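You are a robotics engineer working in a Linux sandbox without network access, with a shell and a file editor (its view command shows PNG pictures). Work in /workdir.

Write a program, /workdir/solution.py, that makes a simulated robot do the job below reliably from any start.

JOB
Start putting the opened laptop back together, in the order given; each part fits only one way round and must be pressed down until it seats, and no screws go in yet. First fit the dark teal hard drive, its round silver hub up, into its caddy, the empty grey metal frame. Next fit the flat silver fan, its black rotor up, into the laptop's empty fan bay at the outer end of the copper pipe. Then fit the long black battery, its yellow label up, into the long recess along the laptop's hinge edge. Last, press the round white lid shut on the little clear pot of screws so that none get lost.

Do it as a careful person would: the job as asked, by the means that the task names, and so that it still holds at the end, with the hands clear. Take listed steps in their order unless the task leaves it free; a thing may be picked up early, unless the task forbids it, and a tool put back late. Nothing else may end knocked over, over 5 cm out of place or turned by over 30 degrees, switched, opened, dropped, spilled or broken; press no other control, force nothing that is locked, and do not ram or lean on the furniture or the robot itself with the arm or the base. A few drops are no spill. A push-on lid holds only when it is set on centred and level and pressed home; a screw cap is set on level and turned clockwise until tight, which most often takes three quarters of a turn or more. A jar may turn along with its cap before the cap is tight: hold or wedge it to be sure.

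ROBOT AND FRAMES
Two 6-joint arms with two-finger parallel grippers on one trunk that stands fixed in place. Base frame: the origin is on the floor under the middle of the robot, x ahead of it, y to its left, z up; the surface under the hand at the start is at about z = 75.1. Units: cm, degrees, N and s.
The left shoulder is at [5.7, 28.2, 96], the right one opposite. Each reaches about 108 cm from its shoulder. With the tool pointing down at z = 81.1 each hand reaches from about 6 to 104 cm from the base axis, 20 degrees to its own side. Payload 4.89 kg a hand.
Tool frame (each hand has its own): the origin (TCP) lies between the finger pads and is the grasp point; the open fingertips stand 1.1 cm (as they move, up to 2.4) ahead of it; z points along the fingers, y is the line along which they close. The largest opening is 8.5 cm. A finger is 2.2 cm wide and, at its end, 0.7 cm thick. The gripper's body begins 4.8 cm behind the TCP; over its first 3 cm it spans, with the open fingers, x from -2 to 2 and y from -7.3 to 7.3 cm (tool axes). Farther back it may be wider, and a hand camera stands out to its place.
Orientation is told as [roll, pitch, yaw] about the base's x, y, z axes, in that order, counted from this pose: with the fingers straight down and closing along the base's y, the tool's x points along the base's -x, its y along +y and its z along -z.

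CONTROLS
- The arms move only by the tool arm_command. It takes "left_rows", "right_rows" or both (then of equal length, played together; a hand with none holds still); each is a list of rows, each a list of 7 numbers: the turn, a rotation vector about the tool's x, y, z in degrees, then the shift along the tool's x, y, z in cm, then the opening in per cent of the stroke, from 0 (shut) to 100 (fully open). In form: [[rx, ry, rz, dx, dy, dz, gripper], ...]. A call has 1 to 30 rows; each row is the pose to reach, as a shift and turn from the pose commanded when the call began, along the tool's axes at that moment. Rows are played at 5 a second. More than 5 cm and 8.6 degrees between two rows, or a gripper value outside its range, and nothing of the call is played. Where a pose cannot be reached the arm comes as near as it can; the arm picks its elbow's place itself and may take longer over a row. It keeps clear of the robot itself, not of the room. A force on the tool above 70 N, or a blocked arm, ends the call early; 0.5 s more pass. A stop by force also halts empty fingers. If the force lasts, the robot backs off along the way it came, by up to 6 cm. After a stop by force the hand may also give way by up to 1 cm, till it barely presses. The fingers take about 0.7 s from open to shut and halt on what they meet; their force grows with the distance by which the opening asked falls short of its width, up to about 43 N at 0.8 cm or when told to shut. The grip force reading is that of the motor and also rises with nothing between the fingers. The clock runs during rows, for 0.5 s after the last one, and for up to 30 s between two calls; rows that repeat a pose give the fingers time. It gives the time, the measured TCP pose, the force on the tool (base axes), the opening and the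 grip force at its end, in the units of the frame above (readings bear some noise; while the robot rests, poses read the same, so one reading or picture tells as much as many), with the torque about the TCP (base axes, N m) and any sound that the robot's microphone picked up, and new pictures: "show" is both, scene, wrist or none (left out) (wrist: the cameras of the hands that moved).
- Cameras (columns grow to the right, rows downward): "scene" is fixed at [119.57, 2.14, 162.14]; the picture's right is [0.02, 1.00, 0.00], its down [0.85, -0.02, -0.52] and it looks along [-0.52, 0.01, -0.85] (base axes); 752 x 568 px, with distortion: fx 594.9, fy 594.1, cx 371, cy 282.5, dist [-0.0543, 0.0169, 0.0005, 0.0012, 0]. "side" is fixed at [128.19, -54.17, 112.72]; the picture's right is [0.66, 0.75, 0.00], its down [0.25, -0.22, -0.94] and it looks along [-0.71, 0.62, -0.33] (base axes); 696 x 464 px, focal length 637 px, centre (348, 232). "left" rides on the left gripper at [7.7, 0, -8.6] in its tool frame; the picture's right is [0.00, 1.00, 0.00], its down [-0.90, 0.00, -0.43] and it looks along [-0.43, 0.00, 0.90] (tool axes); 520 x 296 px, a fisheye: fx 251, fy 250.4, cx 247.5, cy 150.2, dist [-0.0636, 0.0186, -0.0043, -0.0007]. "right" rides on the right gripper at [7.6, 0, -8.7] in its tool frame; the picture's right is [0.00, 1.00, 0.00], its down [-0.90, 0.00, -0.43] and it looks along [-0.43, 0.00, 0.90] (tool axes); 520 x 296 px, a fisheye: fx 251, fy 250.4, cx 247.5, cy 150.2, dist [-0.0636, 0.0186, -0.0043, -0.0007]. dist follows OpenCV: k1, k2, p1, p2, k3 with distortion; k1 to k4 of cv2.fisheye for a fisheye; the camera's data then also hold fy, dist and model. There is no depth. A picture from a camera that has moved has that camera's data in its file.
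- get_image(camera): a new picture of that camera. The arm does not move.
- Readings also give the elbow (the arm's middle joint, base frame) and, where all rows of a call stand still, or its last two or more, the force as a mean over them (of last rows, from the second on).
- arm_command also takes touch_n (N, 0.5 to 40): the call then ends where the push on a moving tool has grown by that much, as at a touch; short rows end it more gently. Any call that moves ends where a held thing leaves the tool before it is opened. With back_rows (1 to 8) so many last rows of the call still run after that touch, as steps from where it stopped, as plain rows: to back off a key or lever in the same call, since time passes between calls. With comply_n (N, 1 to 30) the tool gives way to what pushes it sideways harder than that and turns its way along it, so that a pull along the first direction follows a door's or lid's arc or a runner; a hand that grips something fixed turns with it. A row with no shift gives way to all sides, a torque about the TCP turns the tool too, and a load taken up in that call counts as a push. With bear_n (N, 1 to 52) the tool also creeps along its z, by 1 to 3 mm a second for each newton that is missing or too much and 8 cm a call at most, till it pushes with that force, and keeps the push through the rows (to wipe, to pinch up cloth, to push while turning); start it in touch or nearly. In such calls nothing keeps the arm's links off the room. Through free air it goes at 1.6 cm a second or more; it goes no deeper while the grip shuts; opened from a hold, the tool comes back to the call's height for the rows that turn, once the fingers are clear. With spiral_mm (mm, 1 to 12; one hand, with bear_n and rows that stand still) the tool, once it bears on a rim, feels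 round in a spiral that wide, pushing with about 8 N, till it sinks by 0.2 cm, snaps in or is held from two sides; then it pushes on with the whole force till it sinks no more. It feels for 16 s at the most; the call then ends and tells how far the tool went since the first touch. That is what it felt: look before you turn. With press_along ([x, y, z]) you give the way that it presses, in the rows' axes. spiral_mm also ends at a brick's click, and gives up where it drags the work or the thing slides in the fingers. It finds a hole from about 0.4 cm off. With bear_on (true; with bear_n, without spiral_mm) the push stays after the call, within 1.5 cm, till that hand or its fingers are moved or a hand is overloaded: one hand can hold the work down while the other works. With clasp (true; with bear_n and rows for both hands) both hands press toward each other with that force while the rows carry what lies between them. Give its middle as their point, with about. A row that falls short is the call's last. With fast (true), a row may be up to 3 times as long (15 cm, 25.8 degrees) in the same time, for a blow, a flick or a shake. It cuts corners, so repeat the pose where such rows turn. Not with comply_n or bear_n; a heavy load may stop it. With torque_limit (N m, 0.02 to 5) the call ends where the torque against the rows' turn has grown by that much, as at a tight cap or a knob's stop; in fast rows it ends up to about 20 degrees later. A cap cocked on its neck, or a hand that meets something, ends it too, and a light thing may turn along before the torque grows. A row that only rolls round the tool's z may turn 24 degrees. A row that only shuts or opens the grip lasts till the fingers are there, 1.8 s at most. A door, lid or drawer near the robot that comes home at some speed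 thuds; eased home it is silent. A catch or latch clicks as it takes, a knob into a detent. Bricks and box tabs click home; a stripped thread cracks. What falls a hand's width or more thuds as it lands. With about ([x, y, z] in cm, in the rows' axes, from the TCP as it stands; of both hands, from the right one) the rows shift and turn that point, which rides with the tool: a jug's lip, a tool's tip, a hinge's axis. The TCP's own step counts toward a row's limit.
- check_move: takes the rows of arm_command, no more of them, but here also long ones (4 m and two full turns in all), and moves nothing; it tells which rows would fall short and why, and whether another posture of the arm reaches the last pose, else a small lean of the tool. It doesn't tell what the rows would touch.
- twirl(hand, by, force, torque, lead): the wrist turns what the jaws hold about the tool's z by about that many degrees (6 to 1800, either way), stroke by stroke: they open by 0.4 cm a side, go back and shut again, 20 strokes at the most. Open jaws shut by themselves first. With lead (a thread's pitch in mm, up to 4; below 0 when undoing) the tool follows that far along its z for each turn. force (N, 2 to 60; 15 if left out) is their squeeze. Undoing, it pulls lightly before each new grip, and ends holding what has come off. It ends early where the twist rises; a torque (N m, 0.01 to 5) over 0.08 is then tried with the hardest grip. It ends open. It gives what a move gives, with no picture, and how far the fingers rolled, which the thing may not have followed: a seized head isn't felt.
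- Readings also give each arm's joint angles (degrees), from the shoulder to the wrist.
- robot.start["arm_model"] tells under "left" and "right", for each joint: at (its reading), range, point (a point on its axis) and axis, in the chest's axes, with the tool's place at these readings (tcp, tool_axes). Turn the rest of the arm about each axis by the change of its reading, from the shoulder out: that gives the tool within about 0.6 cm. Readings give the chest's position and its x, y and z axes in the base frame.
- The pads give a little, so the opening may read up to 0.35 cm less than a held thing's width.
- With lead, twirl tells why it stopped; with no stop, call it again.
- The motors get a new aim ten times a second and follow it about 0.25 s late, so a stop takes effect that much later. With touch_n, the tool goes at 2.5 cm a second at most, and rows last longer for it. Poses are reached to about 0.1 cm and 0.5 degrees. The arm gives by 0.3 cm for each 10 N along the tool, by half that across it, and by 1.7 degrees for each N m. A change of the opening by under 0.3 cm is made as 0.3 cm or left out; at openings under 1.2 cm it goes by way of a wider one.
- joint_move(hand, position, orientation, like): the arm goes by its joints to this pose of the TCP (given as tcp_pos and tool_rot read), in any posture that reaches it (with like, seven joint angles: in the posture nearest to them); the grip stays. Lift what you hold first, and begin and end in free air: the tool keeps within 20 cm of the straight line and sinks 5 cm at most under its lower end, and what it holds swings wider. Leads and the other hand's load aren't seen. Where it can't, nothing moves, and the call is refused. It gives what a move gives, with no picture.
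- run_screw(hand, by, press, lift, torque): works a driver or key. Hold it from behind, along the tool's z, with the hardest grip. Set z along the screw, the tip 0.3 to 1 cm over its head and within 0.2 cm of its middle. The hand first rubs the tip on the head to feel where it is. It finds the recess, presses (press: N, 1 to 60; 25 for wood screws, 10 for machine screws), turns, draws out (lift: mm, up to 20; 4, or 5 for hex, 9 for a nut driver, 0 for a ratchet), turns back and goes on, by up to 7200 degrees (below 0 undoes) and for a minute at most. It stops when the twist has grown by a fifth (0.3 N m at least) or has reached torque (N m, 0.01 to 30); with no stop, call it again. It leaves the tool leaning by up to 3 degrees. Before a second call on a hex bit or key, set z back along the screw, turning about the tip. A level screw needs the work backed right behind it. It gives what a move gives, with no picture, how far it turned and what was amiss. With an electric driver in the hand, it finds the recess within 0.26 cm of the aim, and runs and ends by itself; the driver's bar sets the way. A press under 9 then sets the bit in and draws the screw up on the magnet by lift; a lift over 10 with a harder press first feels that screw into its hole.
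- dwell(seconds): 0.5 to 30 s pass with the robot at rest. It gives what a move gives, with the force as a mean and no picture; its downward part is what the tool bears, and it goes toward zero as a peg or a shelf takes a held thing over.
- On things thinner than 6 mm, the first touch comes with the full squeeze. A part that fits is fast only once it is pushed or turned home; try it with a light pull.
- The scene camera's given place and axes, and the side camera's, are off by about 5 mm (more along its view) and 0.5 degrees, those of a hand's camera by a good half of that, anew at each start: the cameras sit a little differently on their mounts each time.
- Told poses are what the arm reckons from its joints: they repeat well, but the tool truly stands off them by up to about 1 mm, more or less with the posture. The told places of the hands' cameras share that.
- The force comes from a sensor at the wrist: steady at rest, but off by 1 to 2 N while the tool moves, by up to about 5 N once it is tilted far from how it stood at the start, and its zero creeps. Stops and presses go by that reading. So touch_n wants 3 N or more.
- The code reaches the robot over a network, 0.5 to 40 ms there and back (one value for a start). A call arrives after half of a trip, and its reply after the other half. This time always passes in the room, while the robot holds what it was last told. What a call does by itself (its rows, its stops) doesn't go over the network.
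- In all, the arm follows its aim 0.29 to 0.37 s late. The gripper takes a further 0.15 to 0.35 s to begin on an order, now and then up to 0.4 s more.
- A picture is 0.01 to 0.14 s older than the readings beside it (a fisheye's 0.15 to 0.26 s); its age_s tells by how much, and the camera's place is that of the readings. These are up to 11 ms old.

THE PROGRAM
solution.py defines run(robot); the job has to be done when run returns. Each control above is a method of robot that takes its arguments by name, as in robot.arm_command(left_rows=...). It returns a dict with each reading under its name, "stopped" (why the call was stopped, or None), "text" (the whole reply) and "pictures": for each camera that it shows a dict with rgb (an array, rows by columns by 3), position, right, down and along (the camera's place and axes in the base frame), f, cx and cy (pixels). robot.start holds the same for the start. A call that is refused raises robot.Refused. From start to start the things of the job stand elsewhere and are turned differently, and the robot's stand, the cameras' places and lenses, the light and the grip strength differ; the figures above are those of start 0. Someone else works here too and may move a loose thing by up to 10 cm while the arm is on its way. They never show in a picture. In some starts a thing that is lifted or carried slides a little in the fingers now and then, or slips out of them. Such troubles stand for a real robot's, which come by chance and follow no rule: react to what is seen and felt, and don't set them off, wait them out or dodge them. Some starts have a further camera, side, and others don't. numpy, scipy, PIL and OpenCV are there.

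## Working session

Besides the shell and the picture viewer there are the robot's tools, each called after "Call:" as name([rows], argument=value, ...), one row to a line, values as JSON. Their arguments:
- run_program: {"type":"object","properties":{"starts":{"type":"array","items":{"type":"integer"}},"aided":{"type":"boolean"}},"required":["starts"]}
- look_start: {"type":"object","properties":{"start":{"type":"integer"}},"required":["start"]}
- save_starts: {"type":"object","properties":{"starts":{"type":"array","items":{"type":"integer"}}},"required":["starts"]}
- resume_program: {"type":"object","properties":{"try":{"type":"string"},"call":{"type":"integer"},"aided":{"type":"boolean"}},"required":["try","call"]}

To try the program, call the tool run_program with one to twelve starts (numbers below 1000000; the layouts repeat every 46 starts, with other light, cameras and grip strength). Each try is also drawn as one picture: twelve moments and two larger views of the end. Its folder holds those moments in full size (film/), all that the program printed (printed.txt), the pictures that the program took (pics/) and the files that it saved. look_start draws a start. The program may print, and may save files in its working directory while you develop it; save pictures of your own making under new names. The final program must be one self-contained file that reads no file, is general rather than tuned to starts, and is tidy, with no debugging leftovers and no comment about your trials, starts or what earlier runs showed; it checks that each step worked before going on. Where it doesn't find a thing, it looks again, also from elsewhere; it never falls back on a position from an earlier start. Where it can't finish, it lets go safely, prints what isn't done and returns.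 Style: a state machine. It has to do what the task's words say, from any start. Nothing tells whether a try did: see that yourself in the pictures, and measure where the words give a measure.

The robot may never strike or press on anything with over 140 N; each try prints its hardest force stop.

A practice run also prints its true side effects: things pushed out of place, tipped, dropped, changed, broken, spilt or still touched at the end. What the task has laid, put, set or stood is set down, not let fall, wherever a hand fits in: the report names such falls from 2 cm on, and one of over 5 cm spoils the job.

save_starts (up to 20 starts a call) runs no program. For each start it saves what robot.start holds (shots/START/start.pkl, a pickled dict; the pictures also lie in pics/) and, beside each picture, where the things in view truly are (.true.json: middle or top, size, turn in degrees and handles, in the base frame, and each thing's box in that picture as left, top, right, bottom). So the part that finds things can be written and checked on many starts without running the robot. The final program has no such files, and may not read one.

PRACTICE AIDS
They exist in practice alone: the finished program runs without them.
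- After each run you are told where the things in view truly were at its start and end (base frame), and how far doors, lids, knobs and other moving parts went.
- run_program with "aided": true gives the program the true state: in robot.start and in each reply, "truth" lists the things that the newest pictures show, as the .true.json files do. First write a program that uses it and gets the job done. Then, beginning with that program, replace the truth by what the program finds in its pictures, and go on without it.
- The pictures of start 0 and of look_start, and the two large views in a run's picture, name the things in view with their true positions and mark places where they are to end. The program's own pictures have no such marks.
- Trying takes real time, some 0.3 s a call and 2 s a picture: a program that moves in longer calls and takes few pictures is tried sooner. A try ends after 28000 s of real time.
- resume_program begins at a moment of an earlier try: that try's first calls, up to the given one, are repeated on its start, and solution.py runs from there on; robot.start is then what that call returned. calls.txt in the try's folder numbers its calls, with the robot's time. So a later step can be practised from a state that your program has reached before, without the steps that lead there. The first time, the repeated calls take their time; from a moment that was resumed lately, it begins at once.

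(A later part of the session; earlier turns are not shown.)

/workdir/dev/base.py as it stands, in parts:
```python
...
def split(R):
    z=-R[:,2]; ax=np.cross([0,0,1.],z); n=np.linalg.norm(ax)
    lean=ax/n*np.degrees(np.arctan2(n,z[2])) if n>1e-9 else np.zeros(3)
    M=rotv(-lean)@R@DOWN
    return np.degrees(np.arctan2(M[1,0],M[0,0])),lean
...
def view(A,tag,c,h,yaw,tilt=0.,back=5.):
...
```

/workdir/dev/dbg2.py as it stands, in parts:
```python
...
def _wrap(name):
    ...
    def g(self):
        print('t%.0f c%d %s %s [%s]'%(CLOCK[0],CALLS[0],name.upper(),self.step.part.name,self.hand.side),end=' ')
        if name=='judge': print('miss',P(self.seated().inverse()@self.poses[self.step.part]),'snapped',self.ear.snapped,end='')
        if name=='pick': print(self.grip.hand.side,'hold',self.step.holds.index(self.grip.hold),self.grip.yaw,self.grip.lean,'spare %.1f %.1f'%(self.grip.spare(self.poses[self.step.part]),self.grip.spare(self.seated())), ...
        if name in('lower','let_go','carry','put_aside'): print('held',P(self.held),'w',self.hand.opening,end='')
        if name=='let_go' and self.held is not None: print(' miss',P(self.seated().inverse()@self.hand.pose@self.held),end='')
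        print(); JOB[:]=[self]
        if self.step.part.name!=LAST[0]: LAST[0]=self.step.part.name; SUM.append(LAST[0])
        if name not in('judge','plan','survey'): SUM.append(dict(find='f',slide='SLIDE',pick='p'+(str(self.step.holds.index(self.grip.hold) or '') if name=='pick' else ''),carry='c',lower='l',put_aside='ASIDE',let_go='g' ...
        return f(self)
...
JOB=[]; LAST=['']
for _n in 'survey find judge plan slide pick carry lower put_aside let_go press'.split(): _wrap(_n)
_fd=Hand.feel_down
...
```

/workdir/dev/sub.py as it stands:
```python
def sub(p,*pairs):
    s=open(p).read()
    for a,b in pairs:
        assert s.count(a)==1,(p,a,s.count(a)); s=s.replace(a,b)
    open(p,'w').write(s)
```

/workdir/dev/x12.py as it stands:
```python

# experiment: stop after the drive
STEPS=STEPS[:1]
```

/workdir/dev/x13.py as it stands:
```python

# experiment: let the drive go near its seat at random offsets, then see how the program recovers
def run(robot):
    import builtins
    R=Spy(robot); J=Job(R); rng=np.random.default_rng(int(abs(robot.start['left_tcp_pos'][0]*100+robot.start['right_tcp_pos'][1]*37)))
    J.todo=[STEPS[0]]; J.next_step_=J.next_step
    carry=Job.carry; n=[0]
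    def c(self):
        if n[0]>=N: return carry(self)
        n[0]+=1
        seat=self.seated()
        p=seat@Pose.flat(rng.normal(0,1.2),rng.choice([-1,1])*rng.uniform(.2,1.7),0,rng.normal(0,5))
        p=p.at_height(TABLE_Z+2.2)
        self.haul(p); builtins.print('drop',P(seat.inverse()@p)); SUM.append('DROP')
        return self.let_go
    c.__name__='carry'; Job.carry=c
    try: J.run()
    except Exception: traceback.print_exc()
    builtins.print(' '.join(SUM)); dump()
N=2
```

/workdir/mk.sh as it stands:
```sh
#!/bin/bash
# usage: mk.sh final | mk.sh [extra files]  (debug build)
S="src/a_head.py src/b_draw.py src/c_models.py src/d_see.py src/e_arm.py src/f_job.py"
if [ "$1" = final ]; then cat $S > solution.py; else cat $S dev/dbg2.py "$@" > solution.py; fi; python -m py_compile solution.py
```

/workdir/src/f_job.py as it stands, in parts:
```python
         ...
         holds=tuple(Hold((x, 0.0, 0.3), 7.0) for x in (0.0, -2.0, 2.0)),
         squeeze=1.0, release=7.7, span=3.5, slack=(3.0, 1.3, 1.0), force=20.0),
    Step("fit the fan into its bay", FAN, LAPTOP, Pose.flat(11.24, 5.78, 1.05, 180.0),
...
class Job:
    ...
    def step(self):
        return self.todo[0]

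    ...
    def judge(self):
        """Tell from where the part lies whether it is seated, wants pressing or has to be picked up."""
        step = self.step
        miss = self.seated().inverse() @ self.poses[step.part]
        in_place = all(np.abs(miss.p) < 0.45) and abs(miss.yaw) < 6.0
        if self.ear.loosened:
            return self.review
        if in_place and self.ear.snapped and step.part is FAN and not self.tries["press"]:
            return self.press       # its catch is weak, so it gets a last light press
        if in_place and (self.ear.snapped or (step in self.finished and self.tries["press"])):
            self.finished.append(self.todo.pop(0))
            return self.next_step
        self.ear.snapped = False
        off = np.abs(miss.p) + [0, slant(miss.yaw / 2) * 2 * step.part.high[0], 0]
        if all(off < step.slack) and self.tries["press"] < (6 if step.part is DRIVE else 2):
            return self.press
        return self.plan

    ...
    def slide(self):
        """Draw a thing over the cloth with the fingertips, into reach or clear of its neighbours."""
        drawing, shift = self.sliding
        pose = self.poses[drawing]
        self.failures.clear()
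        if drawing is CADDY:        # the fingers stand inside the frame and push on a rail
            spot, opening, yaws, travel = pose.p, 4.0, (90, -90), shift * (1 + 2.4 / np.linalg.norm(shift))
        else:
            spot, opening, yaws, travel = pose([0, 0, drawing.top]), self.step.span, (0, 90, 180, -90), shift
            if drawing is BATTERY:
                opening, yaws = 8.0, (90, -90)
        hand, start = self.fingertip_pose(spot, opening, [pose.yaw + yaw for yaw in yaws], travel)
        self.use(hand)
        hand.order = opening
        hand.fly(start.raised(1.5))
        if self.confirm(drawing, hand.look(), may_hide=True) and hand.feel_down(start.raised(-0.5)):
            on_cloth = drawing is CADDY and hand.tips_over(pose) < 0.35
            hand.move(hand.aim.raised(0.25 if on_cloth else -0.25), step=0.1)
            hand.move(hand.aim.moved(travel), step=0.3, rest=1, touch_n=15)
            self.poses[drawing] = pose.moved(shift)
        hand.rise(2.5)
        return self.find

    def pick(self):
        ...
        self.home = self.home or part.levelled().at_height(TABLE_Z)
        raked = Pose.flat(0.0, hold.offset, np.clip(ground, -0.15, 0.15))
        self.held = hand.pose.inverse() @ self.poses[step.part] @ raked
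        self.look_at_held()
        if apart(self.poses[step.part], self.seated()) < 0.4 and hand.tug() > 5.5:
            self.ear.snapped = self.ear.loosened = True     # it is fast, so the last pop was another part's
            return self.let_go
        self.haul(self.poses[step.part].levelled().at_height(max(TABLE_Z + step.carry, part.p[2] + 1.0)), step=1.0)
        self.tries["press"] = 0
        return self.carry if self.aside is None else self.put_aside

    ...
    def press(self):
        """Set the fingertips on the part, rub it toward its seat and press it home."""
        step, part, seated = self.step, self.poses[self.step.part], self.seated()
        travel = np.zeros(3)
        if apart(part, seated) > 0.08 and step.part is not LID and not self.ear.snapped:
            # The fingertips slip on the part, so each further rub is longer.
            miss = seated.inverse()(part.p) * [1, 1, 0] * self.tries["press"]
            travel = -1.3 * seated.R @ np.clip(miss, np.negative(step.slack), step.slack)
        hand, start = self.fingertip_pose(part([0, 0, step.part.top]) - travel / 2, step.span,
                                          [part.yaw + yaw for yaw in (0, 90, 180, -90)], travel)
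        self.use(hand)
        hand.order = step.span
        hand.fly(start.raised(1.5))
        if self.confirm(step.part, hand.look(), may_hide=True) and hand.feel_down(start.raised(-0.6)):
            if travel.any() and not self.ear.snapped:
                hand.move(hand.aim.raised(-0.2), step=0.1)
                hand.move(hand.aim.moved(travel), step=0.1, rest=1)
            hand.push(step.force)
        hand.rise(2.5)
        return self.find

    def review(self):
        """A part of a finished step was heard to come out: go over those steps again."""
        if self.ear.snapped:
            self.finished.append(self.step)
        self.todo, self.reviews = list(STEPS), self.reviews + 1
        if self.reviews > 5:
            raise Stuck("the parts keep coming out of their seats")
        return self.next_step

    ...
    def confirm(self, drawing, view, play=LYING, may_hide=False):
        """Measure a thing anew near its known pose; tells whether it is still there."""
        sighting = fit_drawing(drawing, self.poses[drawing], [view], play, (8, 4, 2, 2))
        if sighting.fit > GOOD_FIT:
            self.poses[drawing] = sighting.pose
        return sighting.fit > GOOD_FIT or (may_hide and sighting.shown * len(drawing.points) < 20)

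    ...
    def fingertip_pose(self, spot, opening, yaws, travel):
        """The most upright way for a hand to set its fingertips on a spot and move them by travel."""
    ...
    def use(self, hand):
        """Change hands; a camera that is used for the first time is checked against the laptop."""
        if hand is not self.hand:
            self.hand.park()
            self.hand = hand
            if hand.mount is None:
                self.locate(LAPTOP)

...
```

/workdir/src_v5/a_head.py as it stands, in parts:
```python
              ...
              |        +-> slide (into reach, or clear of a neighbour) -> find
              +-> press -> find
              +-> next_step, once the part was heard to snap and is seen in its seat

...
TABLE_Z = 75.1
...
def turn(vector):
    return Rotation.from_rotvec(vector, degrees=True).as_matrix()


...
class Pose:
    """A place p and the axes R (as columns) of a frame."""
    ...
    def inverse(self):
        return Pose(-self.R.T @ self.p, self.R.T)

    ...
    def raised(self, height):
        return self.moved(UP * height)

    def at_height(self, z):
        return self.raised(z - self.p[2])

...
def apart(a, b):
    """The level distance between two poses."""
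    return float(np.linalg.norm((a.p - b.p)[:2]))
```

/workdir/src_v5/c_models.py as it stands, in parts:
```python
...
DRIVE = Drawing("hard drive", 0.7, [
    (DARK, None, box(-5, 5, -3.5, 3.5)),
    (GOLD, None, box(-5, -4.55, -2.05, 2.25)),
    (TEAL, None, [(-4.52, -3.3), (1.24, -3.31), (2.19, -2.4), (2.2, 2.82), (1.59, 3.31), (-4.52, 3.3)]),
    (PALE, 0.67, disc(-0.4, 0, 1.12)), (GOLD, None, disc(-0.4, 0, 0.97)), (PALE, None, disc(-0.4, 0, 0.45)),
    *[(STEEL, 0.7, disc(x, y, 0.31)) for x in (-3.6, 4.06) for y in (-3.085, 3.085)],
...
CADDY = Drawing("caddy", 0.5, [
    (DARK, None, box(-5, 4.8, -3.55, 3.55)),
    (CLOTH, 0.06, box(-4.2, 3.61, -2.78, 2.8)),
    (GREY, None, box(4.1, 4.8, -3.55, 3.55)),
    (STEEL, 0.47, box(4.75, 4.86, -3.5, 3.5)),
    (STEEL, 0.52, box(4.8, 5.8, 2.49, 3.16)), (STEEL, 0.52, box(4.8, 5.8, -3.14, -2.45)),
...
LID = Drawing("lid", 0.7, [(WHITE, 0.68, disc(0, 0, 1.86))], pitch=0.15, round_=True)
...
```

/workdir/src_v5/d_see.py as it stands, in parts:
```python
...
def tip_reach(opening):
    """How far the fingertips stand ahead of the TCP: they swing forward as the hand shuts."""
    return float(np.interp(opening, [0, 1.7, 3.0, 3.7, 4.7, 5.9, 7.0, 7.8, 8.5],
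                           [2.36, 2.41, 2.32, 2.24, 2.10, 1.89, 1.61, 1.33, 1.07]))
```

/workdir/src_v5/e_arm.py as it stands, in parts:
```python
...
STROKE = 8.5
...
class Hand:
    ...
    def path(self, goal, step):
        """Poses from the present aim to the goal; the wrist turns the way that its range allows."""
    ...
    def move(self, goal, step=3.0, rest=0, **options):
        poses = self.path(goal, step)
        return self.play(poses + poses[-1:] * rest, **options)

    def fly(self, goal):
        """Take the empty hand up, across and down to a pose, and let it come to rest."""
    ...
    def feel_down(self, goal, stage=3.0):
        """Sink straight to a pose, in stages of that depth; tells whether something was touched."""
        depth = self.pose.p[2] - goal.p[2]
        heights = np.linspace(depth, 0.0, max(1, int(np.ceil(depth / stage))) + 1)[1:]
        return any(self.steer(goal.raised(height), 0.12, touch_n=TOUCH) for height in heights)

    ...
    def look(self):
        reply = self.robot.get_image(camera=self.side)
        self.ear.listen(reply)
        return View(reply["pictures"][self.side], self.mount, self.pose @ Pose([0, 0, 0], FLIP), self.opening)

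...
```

```bash
cd /workdir; for s in 142 139 147; do echo == $s; grep -E "JUDGE|push|>>|SLIDE|PICK|feel" runs/048_start$s/trace.txt | cut -c1-150; done
```

```text
== 142
t66 c32 JUDGE hard drive [right] miss (-37.38 -5.86 -0.06 | 74.56 t0.0) snapped False
t66 c32 SLIDE hard drive [right] 
     feel True off goal (0.13 0.00 0.48 | -0.03 t0.0) tip 0.01 F [0.9 0.4 2.2] w 4.03
t96 c47 JUDGE hard drive [right] miss (-37.44 1.18 -0.06 | 74.60 t0.0) snapped False
t100 c50 PICK hard drive [right] left hold 0 0 0 spare 9.8 -14.5 aside (83.87 9.95 75.10 | -0.10 t0.0)
     feel False off goal (0.04 -0.02 0.01 | -0.14 t0.0) tip -0.18 F [-0.8 -0.8  3.4] w 8.17
t137 c72 JUDGE hard drive [left] miss (-37.40 1.24 -0.06 | 74.45 t0.0) snapped False
t141 c75 PICK hard drive [left] left hold 1 0 0 spare 11.8 -12.7 aside (83.93 10.12 75.10 | -0.47 t0.0)
     feel False off goal (0.04 -0.08 0.05 | 0.42 t0.1) tip -0.16 F [-0.8 -0.6  1.9] w 8.14
     feel True off goal (0.05 -0.04 0.59 | 0.35 t0.0) tip 0.29 F [ 0.4 -0.6  0.4] w 6.95
     push [5, 2] sank 0.02 False
t179 c100 JUDGE hard drive [left] miss (-29.67 -0.86 -0.06 | 74.85 t0.0) snapped False
t179 c100 PICK hard drive [left] right hold 0 0 10 spare 1.3 1.6 aside None
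     feel False off goal (0.05 -0.02 0.15 | 0.08 t0.2) tip -0.01 F [-1.8 -0.2  3.7] w 8.14
t223 c126 JUDGE hard drive [right] miss (-0.51 -0.95 0.38 | -0.01 t6.5) snapped False
     feel True off goal (0.02 0.02 0.90 | 0.18 t0.3) tip 1.44 F [0.7 0.1 0.7] w 3.56
     push [6, 9, 11, 16, 19, 23, 26, 5] sank 0.00 False
t256 c148 JUDGE hard drive [right] miss (-0.39 -0.49 0.38 | -0.45 t6.4) snapped False
     feel True off goal (-0.02 -0.01 0.85 | -0.33 t0.4) tip 1.38 F [ 0.4 -0.2 -0.1] w 3.49
     push [8, 9, 12, 16, 19, 23, 26, 4] sank 0.01 False
t288 c170 JUDGE hard drive [right] miss (-0.38 -0.46 0.44 | 0.04 t6.2) snapped False
     feel True off goal (0.13 -0.05 0.78 | -0.21 t0.3) tip 1.39 F [ 0.3 -0.9  1.5] w 3.53
     push [8, 12, 15, 18, 21, 24, 28, 4] sank -0.01 False
t322 c193 JUDGE hard drive [right] miss (-0.30 -0.37 0.34 | 0.32 t5.8) snapped False
     feel True off goal (0.17 0.05 0.91 | 0.07 t0.4) tip 1.43 F [1.  0.2 1.1] w 3.53
     push [8, 11, 14, 18, 20, 24, 26, 7] sank 0.04 False
      >> t349 STOP stopped in row 3 (right hand): the held thing left the tool; the commanded pose is now the measured 
t357 c217 JUDGE hard drive [right] miss (-0.26 -0.34 0.34 | 0.62 t5.8) snapped False
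     feel True off goal (0.21 -0.00 0.86 | 0.11 t0.2) tip 1.38 F [-0.2 -0.8  1.9] w 3.53
     push [9, 10, 13, 16, 19, 23, 26, 29, 5] sank 0.00 False
t391 c241 JUDGE hard drive [right] miss (-0.19 -0.28 0.31 | 0.82 t5.8) snapped False
     feel True off goal (0.30 0.03 0.88 | -0.05 t0.3) tip 1.39 F [-0.1  0.3  1.8] w 3.56
     push [9, 12, 13, 16, 21, 23, 26, 28, 6] sank 0.01 False
      >> t419 STOP stopped in row 3 (right hand): the held thing left the tool; the commanded pose is now the measured 
t427 c266 JUDGE hard drive [right] miss (-0.07 -0.20 0.28 | 0.47 t5.8) snapped False
t427 c266 SLIDE hard drive [right] 
t439 c277 JUDGE hard drive [right] miss (-0.07 -0.29 0.35 | 0.61 t6.1) snapped False
t439 c277 SLIDE hard drive [right] 
t450 c288 JUDGE hard drive [right] miss (-0.08 -0.32 0.38 | 0.71 t6.1) snapped False
t450 c288 SLIDE hard drive [right] 
t462 c299 JUDGE hard drive [right] miss (-0.06 -0.27 0.32 | 0.62 t6.1) snapped False
t462 c299 SLIDE hard drive [right] 
t474 c310 JUDGE hard drive [right] miss (-0.09 -0.30 0.32 | 0.52 t6.2) snapped False
t474 c310 SLIDE hard drive [right] 
t486 c321 JUDGE hard drive [right] miss (-0.07 -0.31 0.34 | 0.50 t6.1) snapped False
t486 c321 SLIDE hard drive [right] 
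t498 c332 JUDGE hard drive [right] miss (-0.06 -0.32 0.34 | 0.64 t6.1) snapped False
t498 c332 SLIDE hard drive [right] 
t510 c343 JUDGE hard drive [right] miss (-0.04 -0.30 0.32 | 0.61 t6.1) snapped False
t510 c343 SLIDE hard drive [right] 
t522 c354 JUDGE hard drive [right] miss (-0.05 -0.28 0.32 | 0.53 t6.1) snapped False
t522 c354 SLIDE hard drive [right] 
t533 c365 JUDGE hard drive [right] miss (-0.09 -0.30 0.36 | 0.75 t6.0) snapped False
t539 c371 JUDGE hard drive [right] miss (-0.07 -0.24 0.28 | 0.64 t6.0) snapped False
     feel True off goal (0.23 -0.00 0.79 | -0.15 t0.0) tip 1.27 F [0.8 0.9 1.7] w 3.56
      >> t557 STOP stopped in row 1 (right hand): the held thing left the tool; the commanded pose is now the measured 
     push [8, 11, 14, 17, 18, 3, 3] sank -0.02 False
t566 c392 JUDGE hard drive [right] miss (0.02 -0.27 0.33 | -0.02 t6.0) snapped False
     feel True off goal (0.37 0.02 0.69 | -0.12 t0.2) tip 1.27 F [0.2 0.8 2.7] w 3.53
      >> t579 heard: snap
     push [2, 4, 7, 5] sank 0.24 True
t590 c410 JUDGE hard drive [right] miss (0.03 0.08 -0.06 | 0.08 t0.0) snapped True
== 139
t40 c20 JUDGE hard drive [left] miss (14.03 4.64 -0.06 | -86.78 t0.0) snapped False
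t40 c20 PICK hard drive [left] left hold 0 0 -10 spare 3.5 0.5 aside None
     feel True off goal (0.01 0.01 0.23 | 0.15 t0.0) tip 0.02 F [-0.3 -0.1  1. ] w 8.12
t70 c40 JUDGE hard drive [left] miss (-0.32 0.27 0.71 | 8.45 t0.3) snapped False
     feel True off goal (0.10 -0.02 0.63 | 0.04 t0.3) tip 1.51 F [ 0.1 -0.2  0.5] w 3.48
     push [8, 11, 14, 18, 21, 24, 27, 5] sank 0.00 False
t98 c62 JUDGE hard drive [left] miss (-0.22 0.10 0.74 | 8.85 t0.2) snapped False
     feel True off goal (0.11 -0.03 0.60 | -0.15 t0.5) tip 1.53 F [-0.2 -0.1  0.9] w 3.52
      >> t122 STOP stopped in row 7 (left hand): the held thing left the tool; the commanded pose is now the measured o
     push [8, 12, 15, 18, 21, 24, 28, 29, 1] sank 0.00 False
t130 c85 JUDGE hard drive [left] miss (-0.11 -0.04 0.72 | 8.85 t0.1) snapped False
     feel True off goal (0.11 -0.05 0.64 | -0.03 t0.3) tip 1.54 F [ 0.1 -0.1  2. ] w 3.56
      >> t152 STOP stopped in row 6 (left hand): the held thing left the tool; the commanded pose is now the measured o
     push [8, 11, 14, 17, 20, 24, 26, 1] sank 0.00 False
t160 c107 JUDGE hard drive [left] miss (-0.03 -0.00 0.68 | 8.54 t0.1) snapped False
     feel True off goal (0.07 -0.01 0.66 | 0.25 t0.1) tip 1.51 F [-0.1  0.   1.1] w 3.56
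      >> t178 STOP stopped in row 6 (left hand): the held thing left the tool; the commanded pose is now the measured o
     push [4, 7, 11, 14, 17, 21, 23, 1] sank -0.02 False
t186 c127 JUDGE hard drive [left] miss (0.02 -0.09 0.70 | 8.34 t0.2) snapped False
     feel True off goal (0.10 0.01 0.65 | -0.06 t0.0) tip 1.52 F [0.4 0.1 1.1] w 3.52
     push [8, 11, 14, 18, 21, 24, 27, 5] sank 0.02 False
t216 c149 JUDGE hard drive [left] miss (-0.04 0.12 0.73 | 8.45 t0.1) snapped False
     feel True off goal (0.04 -0.01 0.63 | -0.01 t0.1) tip 1.52 F [0.  0.2 1.2] w 3.56
     push [8, 12, 15, 19, 21, 25, 28, 5] sank -0.04 False
      >> t240 STOP stopped in row 3 (left hand): the held thing left the tool; the commanded pose is now the measured o
t248 c172 JUDGE hard drive [left] miss (0.09 -0.33 0.68 | 8.32 t0.2) snapped False
t248 c172 PICK hard drive [left] left hold 0 180 15 spare 1.9 1.3 aside None
     feel False off goal (-0.01 0.00 -0.09 | 0.14 t0.0) tip 0.43 F [ 0.7 -1.   1.2] w 8.07
t277 c193 JUDGE hard drive [left] miss (1.29 -1.17 0.54 | 3.37 t3.0) snapped False
t277 c193 PICK hard drive [left] left hold 0 180 5 spare 0.4 -0.4 aside None
     feel False off goal (-0.03 -0.05 0.06 | -0.26 t0.1) tip 0.44 F [ 0.4 -0.7  1.2] w 8.12
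     feel True off goal (0.02 -0.01 0.57 | 0.01 t0.2) tip 0.25 F [ 0.  -0.4  1.1] w 6.95
     push [3, 7, 5] sank 0.05 False
t322 c222 JUDGE hard drive [left] miss (14.07 4.57 -0.06 | -87.00 t0.0) snapped False
t322 c222 PICK hard drive [left] left hold 0 0 -10 spare 3.4 0.4 aside None
     feel True off goal (-0.06 -0.01 0.24 | -0.30 t0.2) tip 0.03 F [-0.2 -0.4  1.5] w 8.07
      >> t353 heard: snap STOP stopped in row 3 (left hand): the held thing left the tool; the commanded pose is now the measured o
     feel True off goal (-0.21 -0.11 0.91 | 0.33 t0.5) tip 1.22 F [ 0.9 -0.2  0.3] w 6.01
     feel True off goal (-0.21 -0.06 0.75 | -0.16 t0.3) tip 0.82 F [ 0.7 -0.9  0.9] w 6.01
t376 c262 JUDGE hard drive [left] miss (-0.04 -0.07 -0.06 | 0.09 t0.0) snapped True
== 147
t42 c20 JUDGE hard drive [left] miss (-25.32 -20.72 -0.06 | 119.53 t0.0) snapped False
t42 c20 PICK hard drive [left] right hold 0 0 5 spare 2.3 9.8 aside None
     feel True off goal (0.03 -0.00 0.24 | 0.19 t0.1) tip 0.04 F [-0.3 -0.1  0.9] w 8.12
t104 c56 JUDGE hard drive [right] miss (0.14 -0.42 0.49 | -5.92 t3.0) snapped False
     feel True off goal (-0.08 0.08 0.87 | 0.07 t0.2) tip 1.52 F [-0.2 -0.5  0.6] w 3.56
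     push [9, 12, 16, 19, 22, 26, 6] sank -0.03 False
t132 c77 JUDGE hard drive [right] miss (0.09 -0.39 0.52 | -6.04 t3.3) snapped False
     feel True off goal (0.03 -0.01 0.85 | -0.10 t0.2) tip 1.52 F [-0.3 -0.4  0.5] w 3.48
     push [9, 12, 16, 20, 24, 26, 4] sank 0.00 False
t163 c98 JUDGE hard drive [right] miss (-0.76 -0.35 0.54 | -5.80 t3.2) snapped False
     feel True off goal (0.03 0.01 0.82 | -0.01 t0.1) tip 1.52 F [-0.1 -0.4  0.9] w 3.52
     push [7, 11, 14, 18, 22, 26, 5] sank 0.01 False
t197 c120 JUDGE hard drive [right] miss (0.98 -0.11 0.50 | -1.76 t4.1) snapped False
     feel True off goal (0.03 -0.01 0.79 | -0.14 t0.1) tip 1.44 F [ 0.2 -0.7  0.4] w 3.48
     push [10, 14, 17, 21, 23, 26, 6] sank 0.00 False
t234 c143 JUDGE hard drive [right] miss (0.79 -0.10 0.52 | -2.22 t4.9) snapped False
     feel True off goal (-0.06 0.03 0.74 | 0.10 t0.1) tip 1.42 F [ 0.5 -0.8  0.4] w 3.52
      >> t263 STOP stopped in row 6 (right hand): the held thing left the tool; the commanded pose is now the measured 
     push [8, 11, 15, 19, 24, 28, 0] sank -0.01 False
t272 c166 JUDGE hard drive [right] miss (0.96 -0.13 0.53 | -2.35 t5.5) snapped False
     feel True off goal (-0.00 -0.01 0.79 | 0.15 t0.2) tip 1.47 F [ 0.  -0.5  0.6] w 3.52
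      >> t298 STOP stopped in row 3 (right hand): the held thing left the tool; the commanded pose is now the measured 
     push [10, 13, 17, 20, 24, 3, 0] sank 0.01 False
t308 c189 JUDGE hard drive [right] miss (1.05 0.02 0.18 | 0.15 t2.5) snapped False
t308 c189 PICK hard drive [right] right hold 0 180 0 spare 9.4 9.6 aside None
     feel False off goal (-0.01 -0.01 0.08 | -0.09 t0.3) tip 0.06 F [-0.2 -0.9  0.5] w 8.12
t336 c210 JUDGE hard drive [right] miss (-0.21 1.50 0.46 | 1.46 t6.8) snapped False
t336 c210 PICK hard drive [right] right hold 0 180 0 spare 10.5 9.5 aside None
     feel True off goal (0.07 -0.05 0.45 | -0.44 t0.6) tip 0.77 F [ 0.5 -0.1  0.4] w 8.08
     feel True off goal (0.03 -0.06 0.66 | 0.40 t0.2) tip 1.05 F [ 0.5 -0.6 -0.1] w 7.0
     feel True off goal (0.02 0.02 0.69 | 0.31 t0.1) tip 0.84 F [ 0.3 -0.6  0.2] w 7.0
t388 c249 JUDGE hard drive [right] miss (-0.08 0.01 -0.06 | -0.04 t0.0) snapped False
      >> t395 heard: snap
     feel True off goal (-0.01 -0.03 0.74 | 0.05 t0.1) tip 0.84 F [-0.2 -0.5  0.5] w 3.52
     push [4, 4] sank 0.00 True
t406 c263 JUDGE hard drive [right] miss (0.00 -0.00 -0.06 | 0.01 t0.0) snapped True
```

```bash
cd /workdir && cut -c1-170 runs/048_start144/trace.txt | sed -n 30,175p
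```

```text
t110 c67 PLAN hard drive [left] 
t110 c67 PICK hard drive [left] left hold 0 180 0 spare 2.2 1.5 aside None
     v16 hard drive (82.36 -4.88 75.78 | -172.34 t2.6) fit 0.96 shown 1.00 moved 0.02 
     feel True off goal (-0.01 0.01 0.43 | 0.14 t0.1) tip 0.93 F [ 0.7 -0.6  2.5] w 8.13
     v17 hard drive (82.35 -4.87 75.78 | -172.35 t2.6) fit 0.94 shown 1.00 moved 0.01 
t122 c75 LET_GO hard drive [left] held None w 6.05
t126 c77 FIND hard drive [left] 
     v18 REC hard drive (82.53 -5.47 75.70 | -172.15 t2.4) fit 0.99 shown 1.00 [0.99, 0.99, 0.07, 0.07, 0.99, 0.08]
     v19 REC caddy (82.97 -3.90 75.10 | -164.87 t0.0) fit 0.72 shown 0.45 [0.72, 0.11, 0.13, 0.09, 0.09, 0.15, 0.11, 0.13]
t134 c84 JUDGE hard drive [left] miss (1.38 1.39 0.54 | -7.28 t2.4) snapped False
t134 c84 PLAN hard drive [left] 
t134 c84 PICK hard drive [left] right hold 1 180 0 spare 4.2 2.9 aside None
     v20 laptop (49.50 13.44 75.10 | 90.98 t0.0) fit 0.91 shown 1.59 moved 0.14 [ 0.12 -0.04  0.06 -0.02 -0.03  0.25]
     v23 hard drive (82.49 -5.38 75.70 | -172.59 t2.4) fit 0.96 shown 1.00 moved 0.10 
     feel False off goal (0.03 0.02 0.05 | -0.01 t0.1) tip 0.45 F [0.  0.6 0.6] w 8.13
     v24 hard drive (82.47 -5.37 75.70 | -172.53 t2.4) fit 0.93 shown 1.00 moved 0.02 
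     v25 HELD (-1.99 0.04 -1.90 | -179.76 t0.3) [0.92, 0.94, 0.13, 0.94]
t176 c108 CARRY hard drive [right] held (-1.99 0.04 -1.90 | -179.76 t0.3) w 6.99
     v26 HELD (-1.99 0.05 -1.89 | -179.84 t0.3) [0.94, 0.94, 0.13, 0.24]
     v27 HELD (-2.00 0.01 -1.89 | -179.84 t0.3) [0.96, 0.97, 0.97, 0.97]
     v27 caddy (82.92 -3.81 75.10 | -164.89 t0.0) fit 0.60 shown 0.24 moved 0.10 
t178 c111 LOWER hard drive [right] held (-2.00 0.01 -1.89 | -179.84 t0.3) w 6.99
     v28 HELD (-2.00 0.05 -1.88 | -179.84 t0.3) [0.95, 0.97, 0.11, 0.97]
     v28 caddy (82.89 -3.78 75.10 | -164.90 t0.0) fit 0.79 shown 0.21 moved 0.04 
     feel True off goal (0.08 0.07 0.80 | -0.03 t0.4) tip 1.03 F [-0.4  0.3  0.4] w 6.99
     feel True off goal (-0.00 -0.03 1.00 | -0.04 t0.2) tip 0.99 F [-1.   0.3  0.6] w 6.99
t202 c127 LOWER hard drive [right] held (-2.00 0.05 -1.88 | -179.84 t0.3) w 6.99
     v29 HELD (-1.99 0.03 -1.87 | -179.83 t0.3) [0.94, 0.95, 0.15, 0.95]
     v29 caddy (83.02 -4.17 75.10 | -164.90 t0.0) fit 0.87 shown 0.21 moved 0.02 
     feel True off goal (0.05 0.06 0.81 | -0.12 t0.5) tip 1.03 F [-0.6  0.3  0.2] w 6.99
     feel True off goal (0.00 -0.06 0.98 | -0.13 t0.2) tip 0.95 F [-0.1  1.1  0.4] w 6.99
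t220 c139 LOWER hard drive [right] held (-1.99 0.03 -1.87 | -179.83 t0.3) w 6.99
     v30 HELD (-1.98 0.06 -1.87 | -179.81 t0.3) [0.95, 0.95, 0.18, 0.95]
     v30 caddy (83.12 -4.52 75.10 | -164.91 t0.0) fit 0.87 shown 0.21 moved 0.04 
     feel True off goal (0.00 0.07 0.84 | 0.13 t0.3) tip 1.05 F [-0.1  0.1 -0.1] w 6.99
     feel True off goal (0.05 -0.01 1.00 | 0.10 t0.1) tip 0.97 F [0.1 0.4 0.4] w 6.99
t242 c154 LOWER hard drive [right] held (-1.98 0.06 -1.87 | -179.81 t0.3) w 6.99
     v31 HELD (-1.99 0.05 -1.86 | -179.87 t0.3) [0.97, 0.97, 0.14, 0.97]
     v31 caddy (83.13 -4.63 75.10 | -164.95 t0.0) fit 0.64 shown 0.21 moved 0.29 
     feel True off goal (-0.01 -0.01 0.80 | 0.10 t0.2) tip 1.00 F [-0.5  0.4  0. ] w 6.99
     feel True off goal (0.07 -0.03 0.98 | -0.22 t0.4) tip 0.94 F [-0.5  0.5 -0.2] w 6.99
t265 c170 LOWER hard drive [right] held (-1.99 0.05 -1.86 | -179.87 t0.3) w 6.99
     v32 HELD (-1.99 0.06 -1.86 | -179.85 t0.3) [0.98, 0.97, 0.15, 0.97]
     v32 caddy (83.22 -4.89 75.10 | -164.98 t0.0) fit 0.65 shown 0.21 moved 0.13 
     feel True off goal (0.03 -0.03 0.85 | -0.05 t0.2) tip 1.04 F [-0.2  0.5 -0.4] w 6.99
     feel True off goal (0.03 -0.08 1.03 | -0.07 t0.1) tip 0.99 F [-0.3 -0.4 -0.8] w 6.97
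t288 c186 LOWER hard drive [right] held (-1.99 0.06 -1.86 | -179.85 t0.3) w 6.97
     v33 HELD (-2.01 0.04 -1.87 | -179.88 t0.3) [0.96, 0.97, 0.17, 0.98]
     v33 caddy (83.34 -5.30 75.10 | -164.98 t0.0) fit 0.52 shown 0.21 moved 0.03 
     feel True off goal (0.02 0.04 1.00 | -0.28 t0.1) tip 1.20 F [-0.4 -0.4 -0.9] w 6.97
     feel True off goal (0.01 -0.02 0.98 | -0.40 t0.3) tip 0.95 F [-0.3  0.2 -0.9] w 6.97
t310 c201 LOWER hard drive [right] held (-2.01 0.04 -1.87 | -179.88 t0.3) w 6.97
     v34 HELD (-1.96 0.04 -1.86 | -179.96 t0.3) [0.97, 0.97, 0.16, 0.97]
     v34 caddy (83.45 -5.69 75.10 | -164.98 t0.0) fit 0.46 shown 0.22 moved 0.01 
     feel True off goal (-0.03 0.09 0.96 | 0.34 t0.1) tip 1.16 F [ 0.  -0.4 -0.3] w 6.97
     feel True off goal (-0.01 -0.05 1.02 | 0.02 t0.2) tip 0.97 F [-0.2  0.4 -0.6] w 6.97
t330 c215 LOWER hard drive [right] held (-1.96 0.04 -1.86 | -179.96 t0.3) w 6.97
     v35 HELD (-2.00 0.09 -1.86 | -179.89 t0.3) [0.95, 0.95, 0.15, 0.29]
     v35 caddy (83.53 -6.06 75.10 | -164.99 t0.0) fit 0.43 shown 0.21 moved 0.03 
     feel True off goal (-0.02 0.08 0.95 | 0.13 t0.2) tip 1.15 F [-0.4 -0.7 -1.6] w 6.97
     feel True off goal (-0.02 -0.04 1.05 | 0.10 t0.2) tip 1.00 F [ 0.5 -0.1 -1.3] w 6.97
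t352 c230 LOWER hard drive [right] held (-2.00 0.09 -1.86 | -179.89 t0.3) w 6.97
     v36 HELD (-1.98 0.05 -1.86 | -179.96 t0.3) [0.95, 0.95, 0.16, 0.95]
     v36 caddy (83.67 -6.44 75.10 | -164.99 t0.0) fit 0.42 shown 0.21 moved 0.04 
     feel True off goal (0.02 0.12 0.93 | 0.06 t0.3) tip 1.13 F [ 0.  -0.4 -1.3] w 6.97
     feel True off goal (0.05 0.02 1.03 | -0.27 t0.3) tip 0.98 F [-0.7  0.  -0.8] w 6.97
t371 c243 LOWER hard drive [right] held (-1.98 0.05 -1.86 | -179.96 t0.3) w 6.97
     v37 HELD (-2.01 0.08 -1.86 | -179.97 t0.3) [0.95, 0.97, 0.1, 0.97]
     v37 caddy (83.74 -6.84 75.10 | -165.00 t0.0) fit 0.31 shown 0.21 moved 0.04 
t373 c245 CARRY hard drive [right] held (-2.01 0.08 -1.86 | -179.97 t0.3) w 6.97
     v38 HELD (-2.01 0.08 -1.85 | -179.98 t0.3) [0.93, 0.97, 0.12, 0.97]
     v39 HELD (-1.99 0.05 -1.85 | -179.94 t0.3) [0.93, 0.96, 0.95, 0.96]
     v39 caddy (83.75 -6.84 75.10 | -164.99 t0.0) fit 0.17 shown 0.24 moved 0.02 
t375 c248 PUT_ASIDE hard drive [right] held (-1.99 0.05 -1.85 | -179.94 t0.3) w 6.97
      >> t381 right hand out of reach, approached as far as the arm can: row 6 (row 6: joint 3 at its end (1 is at the shoulder); short by 0.7 cm and 4.0 degrees)
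      >> t384 right hand out of reach, approached as far as the arm can: row 2 (row 2: joint 3 at its end (1 is at the shoulder); short by 1.0 cm and 5.0 degrees)
      >> t386 right hand out of reach, approached as far as the arm can: row 1 (row 1: joint 3 at its end (1 is at the shoulder); short by 0.7 cm and 3.0 degrees)
     feel True off goal (0.34 0.33 0.63 | -0.63 t0.2) tip 0.27 F [-0.5 -0.3 -1.5] w 6.97
     push [2, 5, 1] sank 0.03 False
t397 c261 LET_GO hard drive [right] held (-1.99 0.05 -1.85 | -179.94 t0.3) w 6.97 miss (-0.84 -24.99 -0.05 | 164.95 t0.4)
t401 c263 FIND hard drive [right] 
      >> t403 right hand out of reach, approached as far as the arm can: row 1 (row 1: joint 3 at its end (1 is at the shoulder); short by 1.0 cm and 0.0 degrees)
      >> t404 right hand out of reach, approached as far as the arm can: row 1 (row 1: joint 3 at its end (1 is at the shoulder); short by 0.5 cm and 1.0 degrees)
     v40 REC hard drive (78.60 17.67 75.10 | -0.34 t0.0) fit 0.99 shown 1.00 [0.99, 0.99, 0.99, 0.99, 0.2, 0.14, 0.98, 0.99, 0.15]
     v41 REC caddy (83.24 -4.87 75.10 | -165.19 t0.0) fit 0.66 shown 1.00 [0.15, 0.23, 0.28, 0.0, 0.19, 0.0, 0.66, 0.13]
t414 c271 JUDGE hard drive [right] miss (-0.72 -22.98 -0.06 | 164.84 t0.0) snapped False
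t414 c271 PLAN hard drive [right] 
t414 c271 PICK hard drive [right] left hold 0 0 -5 spare 12.5 2.1 aside None
     v42 hard drive (78.69 17.65 75.10 | 0.20 t0.0) fit 0.96 shown 1.00 moved 0.09 
     feel False off goal (0.02 -0.04 0.18 | -0.10 t0.1) tip -0.03 F [-0.5 -1.2  2.6] w 8.13
     v43 hard drive (78.66 17.64 75.10 | 0.21 t0.0) fit 0.88 shown 1.00 moved 0.02 
     v44 HELD (-0.04 0.01 -2.03 | 0.02 t5.1) [0.89, 0.93, 0.9, 0.94]
t441 c286 CARRY hard drive [left] held (-0.04 0.01 -2.03 | 0.02 t5.1) w 6.99
     v45 HELD (-0.01 0.02 -2.03 | 0.20 t5.1) [0.94, 0.94, 0.94, 0.94]
     v46 HELD (0.09 0.05 -2.33 | 0.65 t9.7) [0.5, 0.93, 0.93, 0.93]
     v46 caddy (83.25 -4.94 75.10 | -165.18 t0.0) fit 0.70 shown 0.37 moved 0.08 
t449 c292 LOWER hard drive [left] held (0.09 0.05 -2.33 | 0.65 t9.7) w 6.97
     v47 HELD (0.12 0.04 -2.33 | 0.72 t9.7) [0.95, 0.94, 0.94, 0.94]
     v47 caddy (83.24 -4.93 75.10 | -165.17 t0.0) fit 0.70 shown 0.06 moved 0.02 
     feel True off goal (-0.12 0.01 0.64 | 0.45 t0.4) tip 1.14 F [ 0.6 -0.2  1. ] w 6.97
     feel True off goal (-0.10 -0.02 0.59 | -0.17 t0.1) tip 0.84 F [0.  0.1 0.9] w 6.97
t472 c308 LET_GO hard drive [left] held (0.12 0.04 -2.33 | 0.72 t9.7) w 6.97 miss (0.37 -0.03 0.25 | -0.18 t0.1)
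t476 c310 FIND hard drive [left] 
     v48 REC hard drive (83.31 -4.46 75.30 | -165.30 t2.5) fit 0.98 shown 1.00 [0.98, 0.85, 0.97, 0.85, 0.1, 0.11, 0.98, 0.85, 0.13]
     v49 REC caddy (83.05 -4.50 75.10 | -165.30 t0.0) fit 0.63 shown 0.63 [0.63, 0.63, 0.41, 0.51, 0.32, 0.32, 0.15]
t486 c317 JUDGE hard drive [left] miss (0.29 0.01 0.14 | -0.01 t2.5) snapped False
t486 c317 PRESS hard drive [left] 
     v50 hard drive (83.30 -4.38 75.30 | -165.75 t2.5) fit 0.98 shown 0.80 moved 0.08 
     feel True off goal (0.01 -0.03 0.75 | -0.20 t0.1) tip 1.05 F [ 0.4  0.6 -0.9] w 3.56
     push [6, 10, 14, 18, 21, 24, 3] sank -0.01 False
      >> t520 STOP stopped in row 3 (right hand): the held thing left the tool; the commanded pose is now the measured 
t521 c336 FIND hard drive [right] 
     v51 REC hard drive (83.38 -4.34 75.33 | -165.81 t2.3) fit 0.97 shown 1.00 [0.97, 0.88, 0.97, 0.88, 0.12, 0.09, 0.97, 0.88, 0.08]
     v52 REC caddy (83.09 -4.36 75.10 | -165.84 t0.0) fit 0.57 shown 0.60 [0.57, 0.57, 0.23, 0.39, 0.22, 0.31, 0.57]
t528 c343 JUDGE hard drive [right] miss (0.27 0.04 0.17 | 0.03 t2.3) snapped False
t528 c343 PRESS hard drive [right] 
     v53 hard drive (83.38 -4.32 75.33 | -165.73 t2.3) fit 0.97 shown 0.80 moved 0.02 
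     feel True off goal (0.01 0.00 0.74 | 0.11 t0.1) tip 1.07 F [-0.2  0.4 -0.7] w 3.51
      >> t539 heard: snap
     push [2, 2] sank 0.01 True
t543 c352 FIND hard drive [right] 
     v54 REC hard drive (83.69 -4.28 75.10 | -165.87 t0.0) fit 0.97 shown 1.00 [0.98, 0.97, 0.98, 0.97, 0.08, 0.04, 0.98, 0.97, 0.05]
     v55 REC caddy (83.11 -4.39 75.10 | -165.67 t0.0) fit 0.86 shown 0.71 [0.86, 0.86, 0.45, 0.45, 0.46, 0.48, 0.86, 0.46]
t550 c359 JUDGE hard drive [right] miss (-0.03 0.03 -0.06 | -0.20 t0.0) snapped True
```

```bash
cd /workdir && python - <<'E'
import sys; sys.path.insert(0,'dev')
from sub import sub
sub('src/f_job.py',
 ("slack=(3.0, 1.3, 1.0), force=20.0)","slack=(3.0, 0.4, 1.0), force=20.0)"),
 ('''        travel = np.zeros(3)
        if apart(part, seated) > 0.08 and step.part is not LID and not self.ear.snapped:
            # The fingertips slip on the part, so each further rub is longer.
            miss = seated.inverse()(part.p) * [1, 1, 0] * self.tries["press"]
            travel = -1.3 * seated.R @ np.clip(miss, np.negative(step.slack), step.slack)
        hand, start = self.fingertip_pose(part([0, 0, step.part.top]) - travel / 2, step.span,
''','''        travel = 1.3 * (seated.p - part.p) * [1, 1, 0] * (apart(part, seated) > 0.12 and step.part is not LID)
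        hand, start = self.fingertip_pose(part([0, 0, step.part.top]), step.span,
'''),
 ('''        self.ear.snapped = False
        off = np.abs(miss.p)''','''        self.ear.snapped = False
        astride = abs(miss.p[0]) < 3.0 and 0.12 < abs(miss.p[1]) < 1.2 and 0.15 < miss.p[2] < 0.6
        if step.part is DRIVE and astride and abs(miss.yaw) < 9.0 and self.tries["pinch"] < 3:
            return self.pinch
        off = np.abs(miss.p)'''),
 ('''        self.tries["press"] = 0
''','''        self.tries["press"] = self.tries["pinch"] = 0
'''),
 ('''    def review(self):
''','''    def pinch(self):
        """The drive lies across a rail: one finger holds the other rail, and one pushes the drive's edge in."""
        part, seated = self.poses[DRIVE], self.seated()
        middle = Pose((part.p + seated.p) / 2, seated.R).at_height(TABLE_Z)
        roll = Pose([0, 0, 0], turn([np.copysign(7.0, seated.inverse()(part.p)[1]), 0.0, 0.0]))
        hand, level = self.fingertip_pose(middle.p, STROKE, (seated.yaw, seated.yaw + 180), np.zeros(3))
        start = middle @ roll @ middle.inverse() @ level
        self.use(hand)
        hand.order = STROKE
        hand.fly(start.raised(2.7))
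        if self.confirm(DRIVE, hand.look()) and apart(self.poses[DRIVE], part) < 0.4 and hand.feel_down(start):
            hand.move(hand.aim.raised(0.2), step=0.1)
            for opening in (8.0, 7.5, 6.9):
                swing, hand.order = tip_reach(opening) - tip_reach(hand.order), opening
                hand.move(hand.aim.raised(swing), rest=4)
        return self.let_go

    def review(self):
'''),
 ('''        if self.confirm(drawing, hand.look(), may_hide=True) and hand.feel_down(start.raised(-0.5)):
''','''        view = hand.look()
        if drawing is CADDY:
            view.screens = [(DRIVE, self.poses[DRIVE])]
        if self.confirm(drawing, view, may_hide=True) and hand.feel_down(start.raised(-0.5)):
'''),
)
sub('src/a_head.py',("              +-> press -> find\n","              +-> press, or pinch a drive that lies across its caddy's rail -> find\n"))
sub('dev/dbg2.py',("let_go press'.split()","let_go press pinch'.split()"),("press='P')","press='P',pinch='PINCH')"))
E
./mk.sh dev/x12.py
```

```text
(no output)
```

Call:
resume_program(try="044_start149", call=62)

```text
start 149: the program ran to its end; ended at 231 s after 68 calls; force stops 0; side effects: caddy is still touched; hard drive is still touched; picture: runs/049_start149/film.png
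truly, at the start (base frame, cm): drive caddy middle [91.0, 3.7, 75.4], turned -103.0 degrees; opened laptop middle [44.6, 13.3, 76.5], turned -89.0 degrees; screw pot middle [55.3, -9.0, 76.1], turned -90.0 degrees; hard drive middle [74.0, 18.0, 75.4], turned 0.0 degrees; solid state drive middle [70.5, -33.0, 75.4], turned -98.0 degrees; screw pot lid middle [52.0, -18.0, 75.4], turned -90.0 degrees; 4 GB memory module middle [50.9, 21.2, 76.6], turned -89.0 degrees; steel parts dish middle [85.0, 33.0, 76.6], turned -90.0 degrees; laptop battery middle [63.6, 11.4, 75.5], turned -90.0 degrees; heat sink screw middle [45.4, 24.3, 76.7], turned -89.0 degrees; toothbrush middle [49.9, -8.3, 75.8], turned 23.0 degrees; heat sink screw middle [45.3, 19.2, 76.7], turned -89.0 degrees; 8 GB memory module middle [77.0, -40.0, 75.2], turned -78.0 degrees; fan rotor middle [86.0, 16.0, 75.4], turned to 0.0 degrees (shut 0.0, open 360.0); copper heat sink middle [42.3, 24.5, 76.6], turned -89.0 degrees; laptop fan middle [86.6, 15.8, 75.4], turned -90.0 degrees
truly, at the end (base frame, cm): drive caddy middle [90.0, 4.0, 75.8], turned -103.0 degrees; opened laptop middle [44.6, 13.3, 76.5], turned -89.0 degrees; screw pot middle [55.3, -9.0, 76.1], turned -90.0 degrees; hard drive middle [90.1, 4.4, 75.9], turned -103.0 degrees; paste spreader middle [99.0, 3.2, 75.4], turned -86.0 degrees; fan rotor middle [86.0, 16.0, 75.4], turned to 0.0 degrees (shut 0.0, open 360.0); laptop fan middle [86.6, 15.8, 75.4], turned -90.0 degrees; thermal paste tin middle [99.5, -11.0, 75.7], turned -90.0 degrees; cleaning cloth middle [98.5, 29.2, 75.1], its own corners [[90.5, 33.1, 75.1], [90.7, 33.1, 75.2], [106.5, 32.7, 75.2], [106.4, 32.8, 75.1]], 54% lying open; laptop battery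 middle [63.6, 11.4, 75.5], turned -90.0 degrees; steel parts dish middle [85.0, 33.0, 76.6], turned -90.0 degrees; copper heat sink middle [42.3, 24.5, 76.6], turned -89.0 degrees; laptop charging plug middle [91.5, -28.9, 75.5], turned 0.0 degrees; laptop bottom cover middle [119.9, -10.0, 75.5], turned -90.0 degrees; long cross-head screwdriver middle [123.8, 19.8, 76.1], turned -90.0 degrees; 4 GB memory module middle [50.9, 21.2, 76.6], turned -89.0 degrees
truly, parts that move: fan rotor turns from 0 (shut) to 360 (open) degrees: 0 at the start, 0 to 0 on the way, 0 at the end; laptop screen lid turns from 0 (shut) to 130 (open) degrees: -0 at the start, -0 to -0 on the way, -0 at the end
Traceback (most recent call last):
  File "solution.py", line 1436, in run
    try: _run(Spy(robot))
         ~~~~^^^^^^^^^^^^
  File "solution.py", line 1351, in run
    Job(robot).run()
    ~~~~~~~~~~~~~~^^
  File "solution.py", line 844, in run
    state = state()
  File "solution.py", line 1419, in g
    if name not in('judge','plan','survey'): SUM.append(dict(find='f',slide='SLIDE',pick='p'+(str(self.step.holds.index(self.grip.hold) or '') if name=='pick' else ''),carry='c',lower='l',put_aside='ASIDE',let_go='g' if name!='let_go' or self.hand.opening>self.grip.hold.width-.35 else 'SLIP' if self.held is not None else 'shut',press='P',pinch='PINCH')[name])
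                                                                                                                                                                                                                                                                ^^^^^^^^^^^^^^
AttributeError: 'NoneType' object has no attribute 'hold'
Traceback (most recent call last):
  File "solution.py", line 1436, in run
    try: _run(Spy(robot))
         ~~~~^^^^^^^^^^^^
  File "solution.py", line 1351, in run
    Job(robot).run()
    ~~~~~~~~~~~~~~^^
  File "solution.py", line 844, in run
    state = state()
  File "solution.py", line 1419, in g
    if name not in('judge','plan','survey'): SUM.append(dict(find='f',slide='SLIDE',pick='p'+(str(self.step.holds.index(self.grip.hold) or '') if name=='pick' else ''),carry='c',lower='l',put_aside='ASIDE',let_go='g' if name!='let_go' or self.hand.opening>self.grip.hold.width-.35 else 'SLIP' if self.held is not None else 'shut',press='P',pinch='PINCH')[name])
                                                                                                                                                                                                                                                                ^^^^^^^^^^^^^^
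AttributeError: 'NoneType' object has no attribute 'hold'

hard drive f PINCH
```

```bash
cd /workdir && grep -v Traceback runs/049_start149/trace.txt | grep -A6 PINCH | head -12 | cut -c1-200; sed -i "s/let_go='g' if name!='let_go' or self.hand.opening/let_go='g' if name!='let_go' or self.grip is None or self.hand.opening/" dev/dbg2.py; ./mk.sh dev/x12.py
```

```text
t189 c46 PINCH hard drive [left] 
     v13 laptop (44.57 13.37 75.10 | 91.19 t0.0) fit 0.92 shown 1.59 moved 0.06 [-0.14  0.03 -0.24 -0.17 -0.16  0.14]
     v16 hard drive (90.39 4.13 75.57 | -103.04 t6.4) fit 0.98 shown 1.00 moved 0.09 
     feel True off goal (0.18 -0.08 0.46 | -0.17 t0.3) tip 0.50 F [0.5 0.4 1.2] w 8.5
t231 c68 LET_GO hard drive [right] held None w 7.14
  File "solution.py", line 1436, in run
    try: _run(Spy(robot))
--
    if name not in('judge','plan','survey'): SUM.append(dict(find='f',slide='SLIDE',pick='p'+(str(self.step.holds.index(self.grip.hold) or '') if name=='pick' else ''),carry='c',lower='l',put_aside='A
                                                                                                                                                                                                        
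AttributeError: 'NoneType' object has no attribute 'hold'
```

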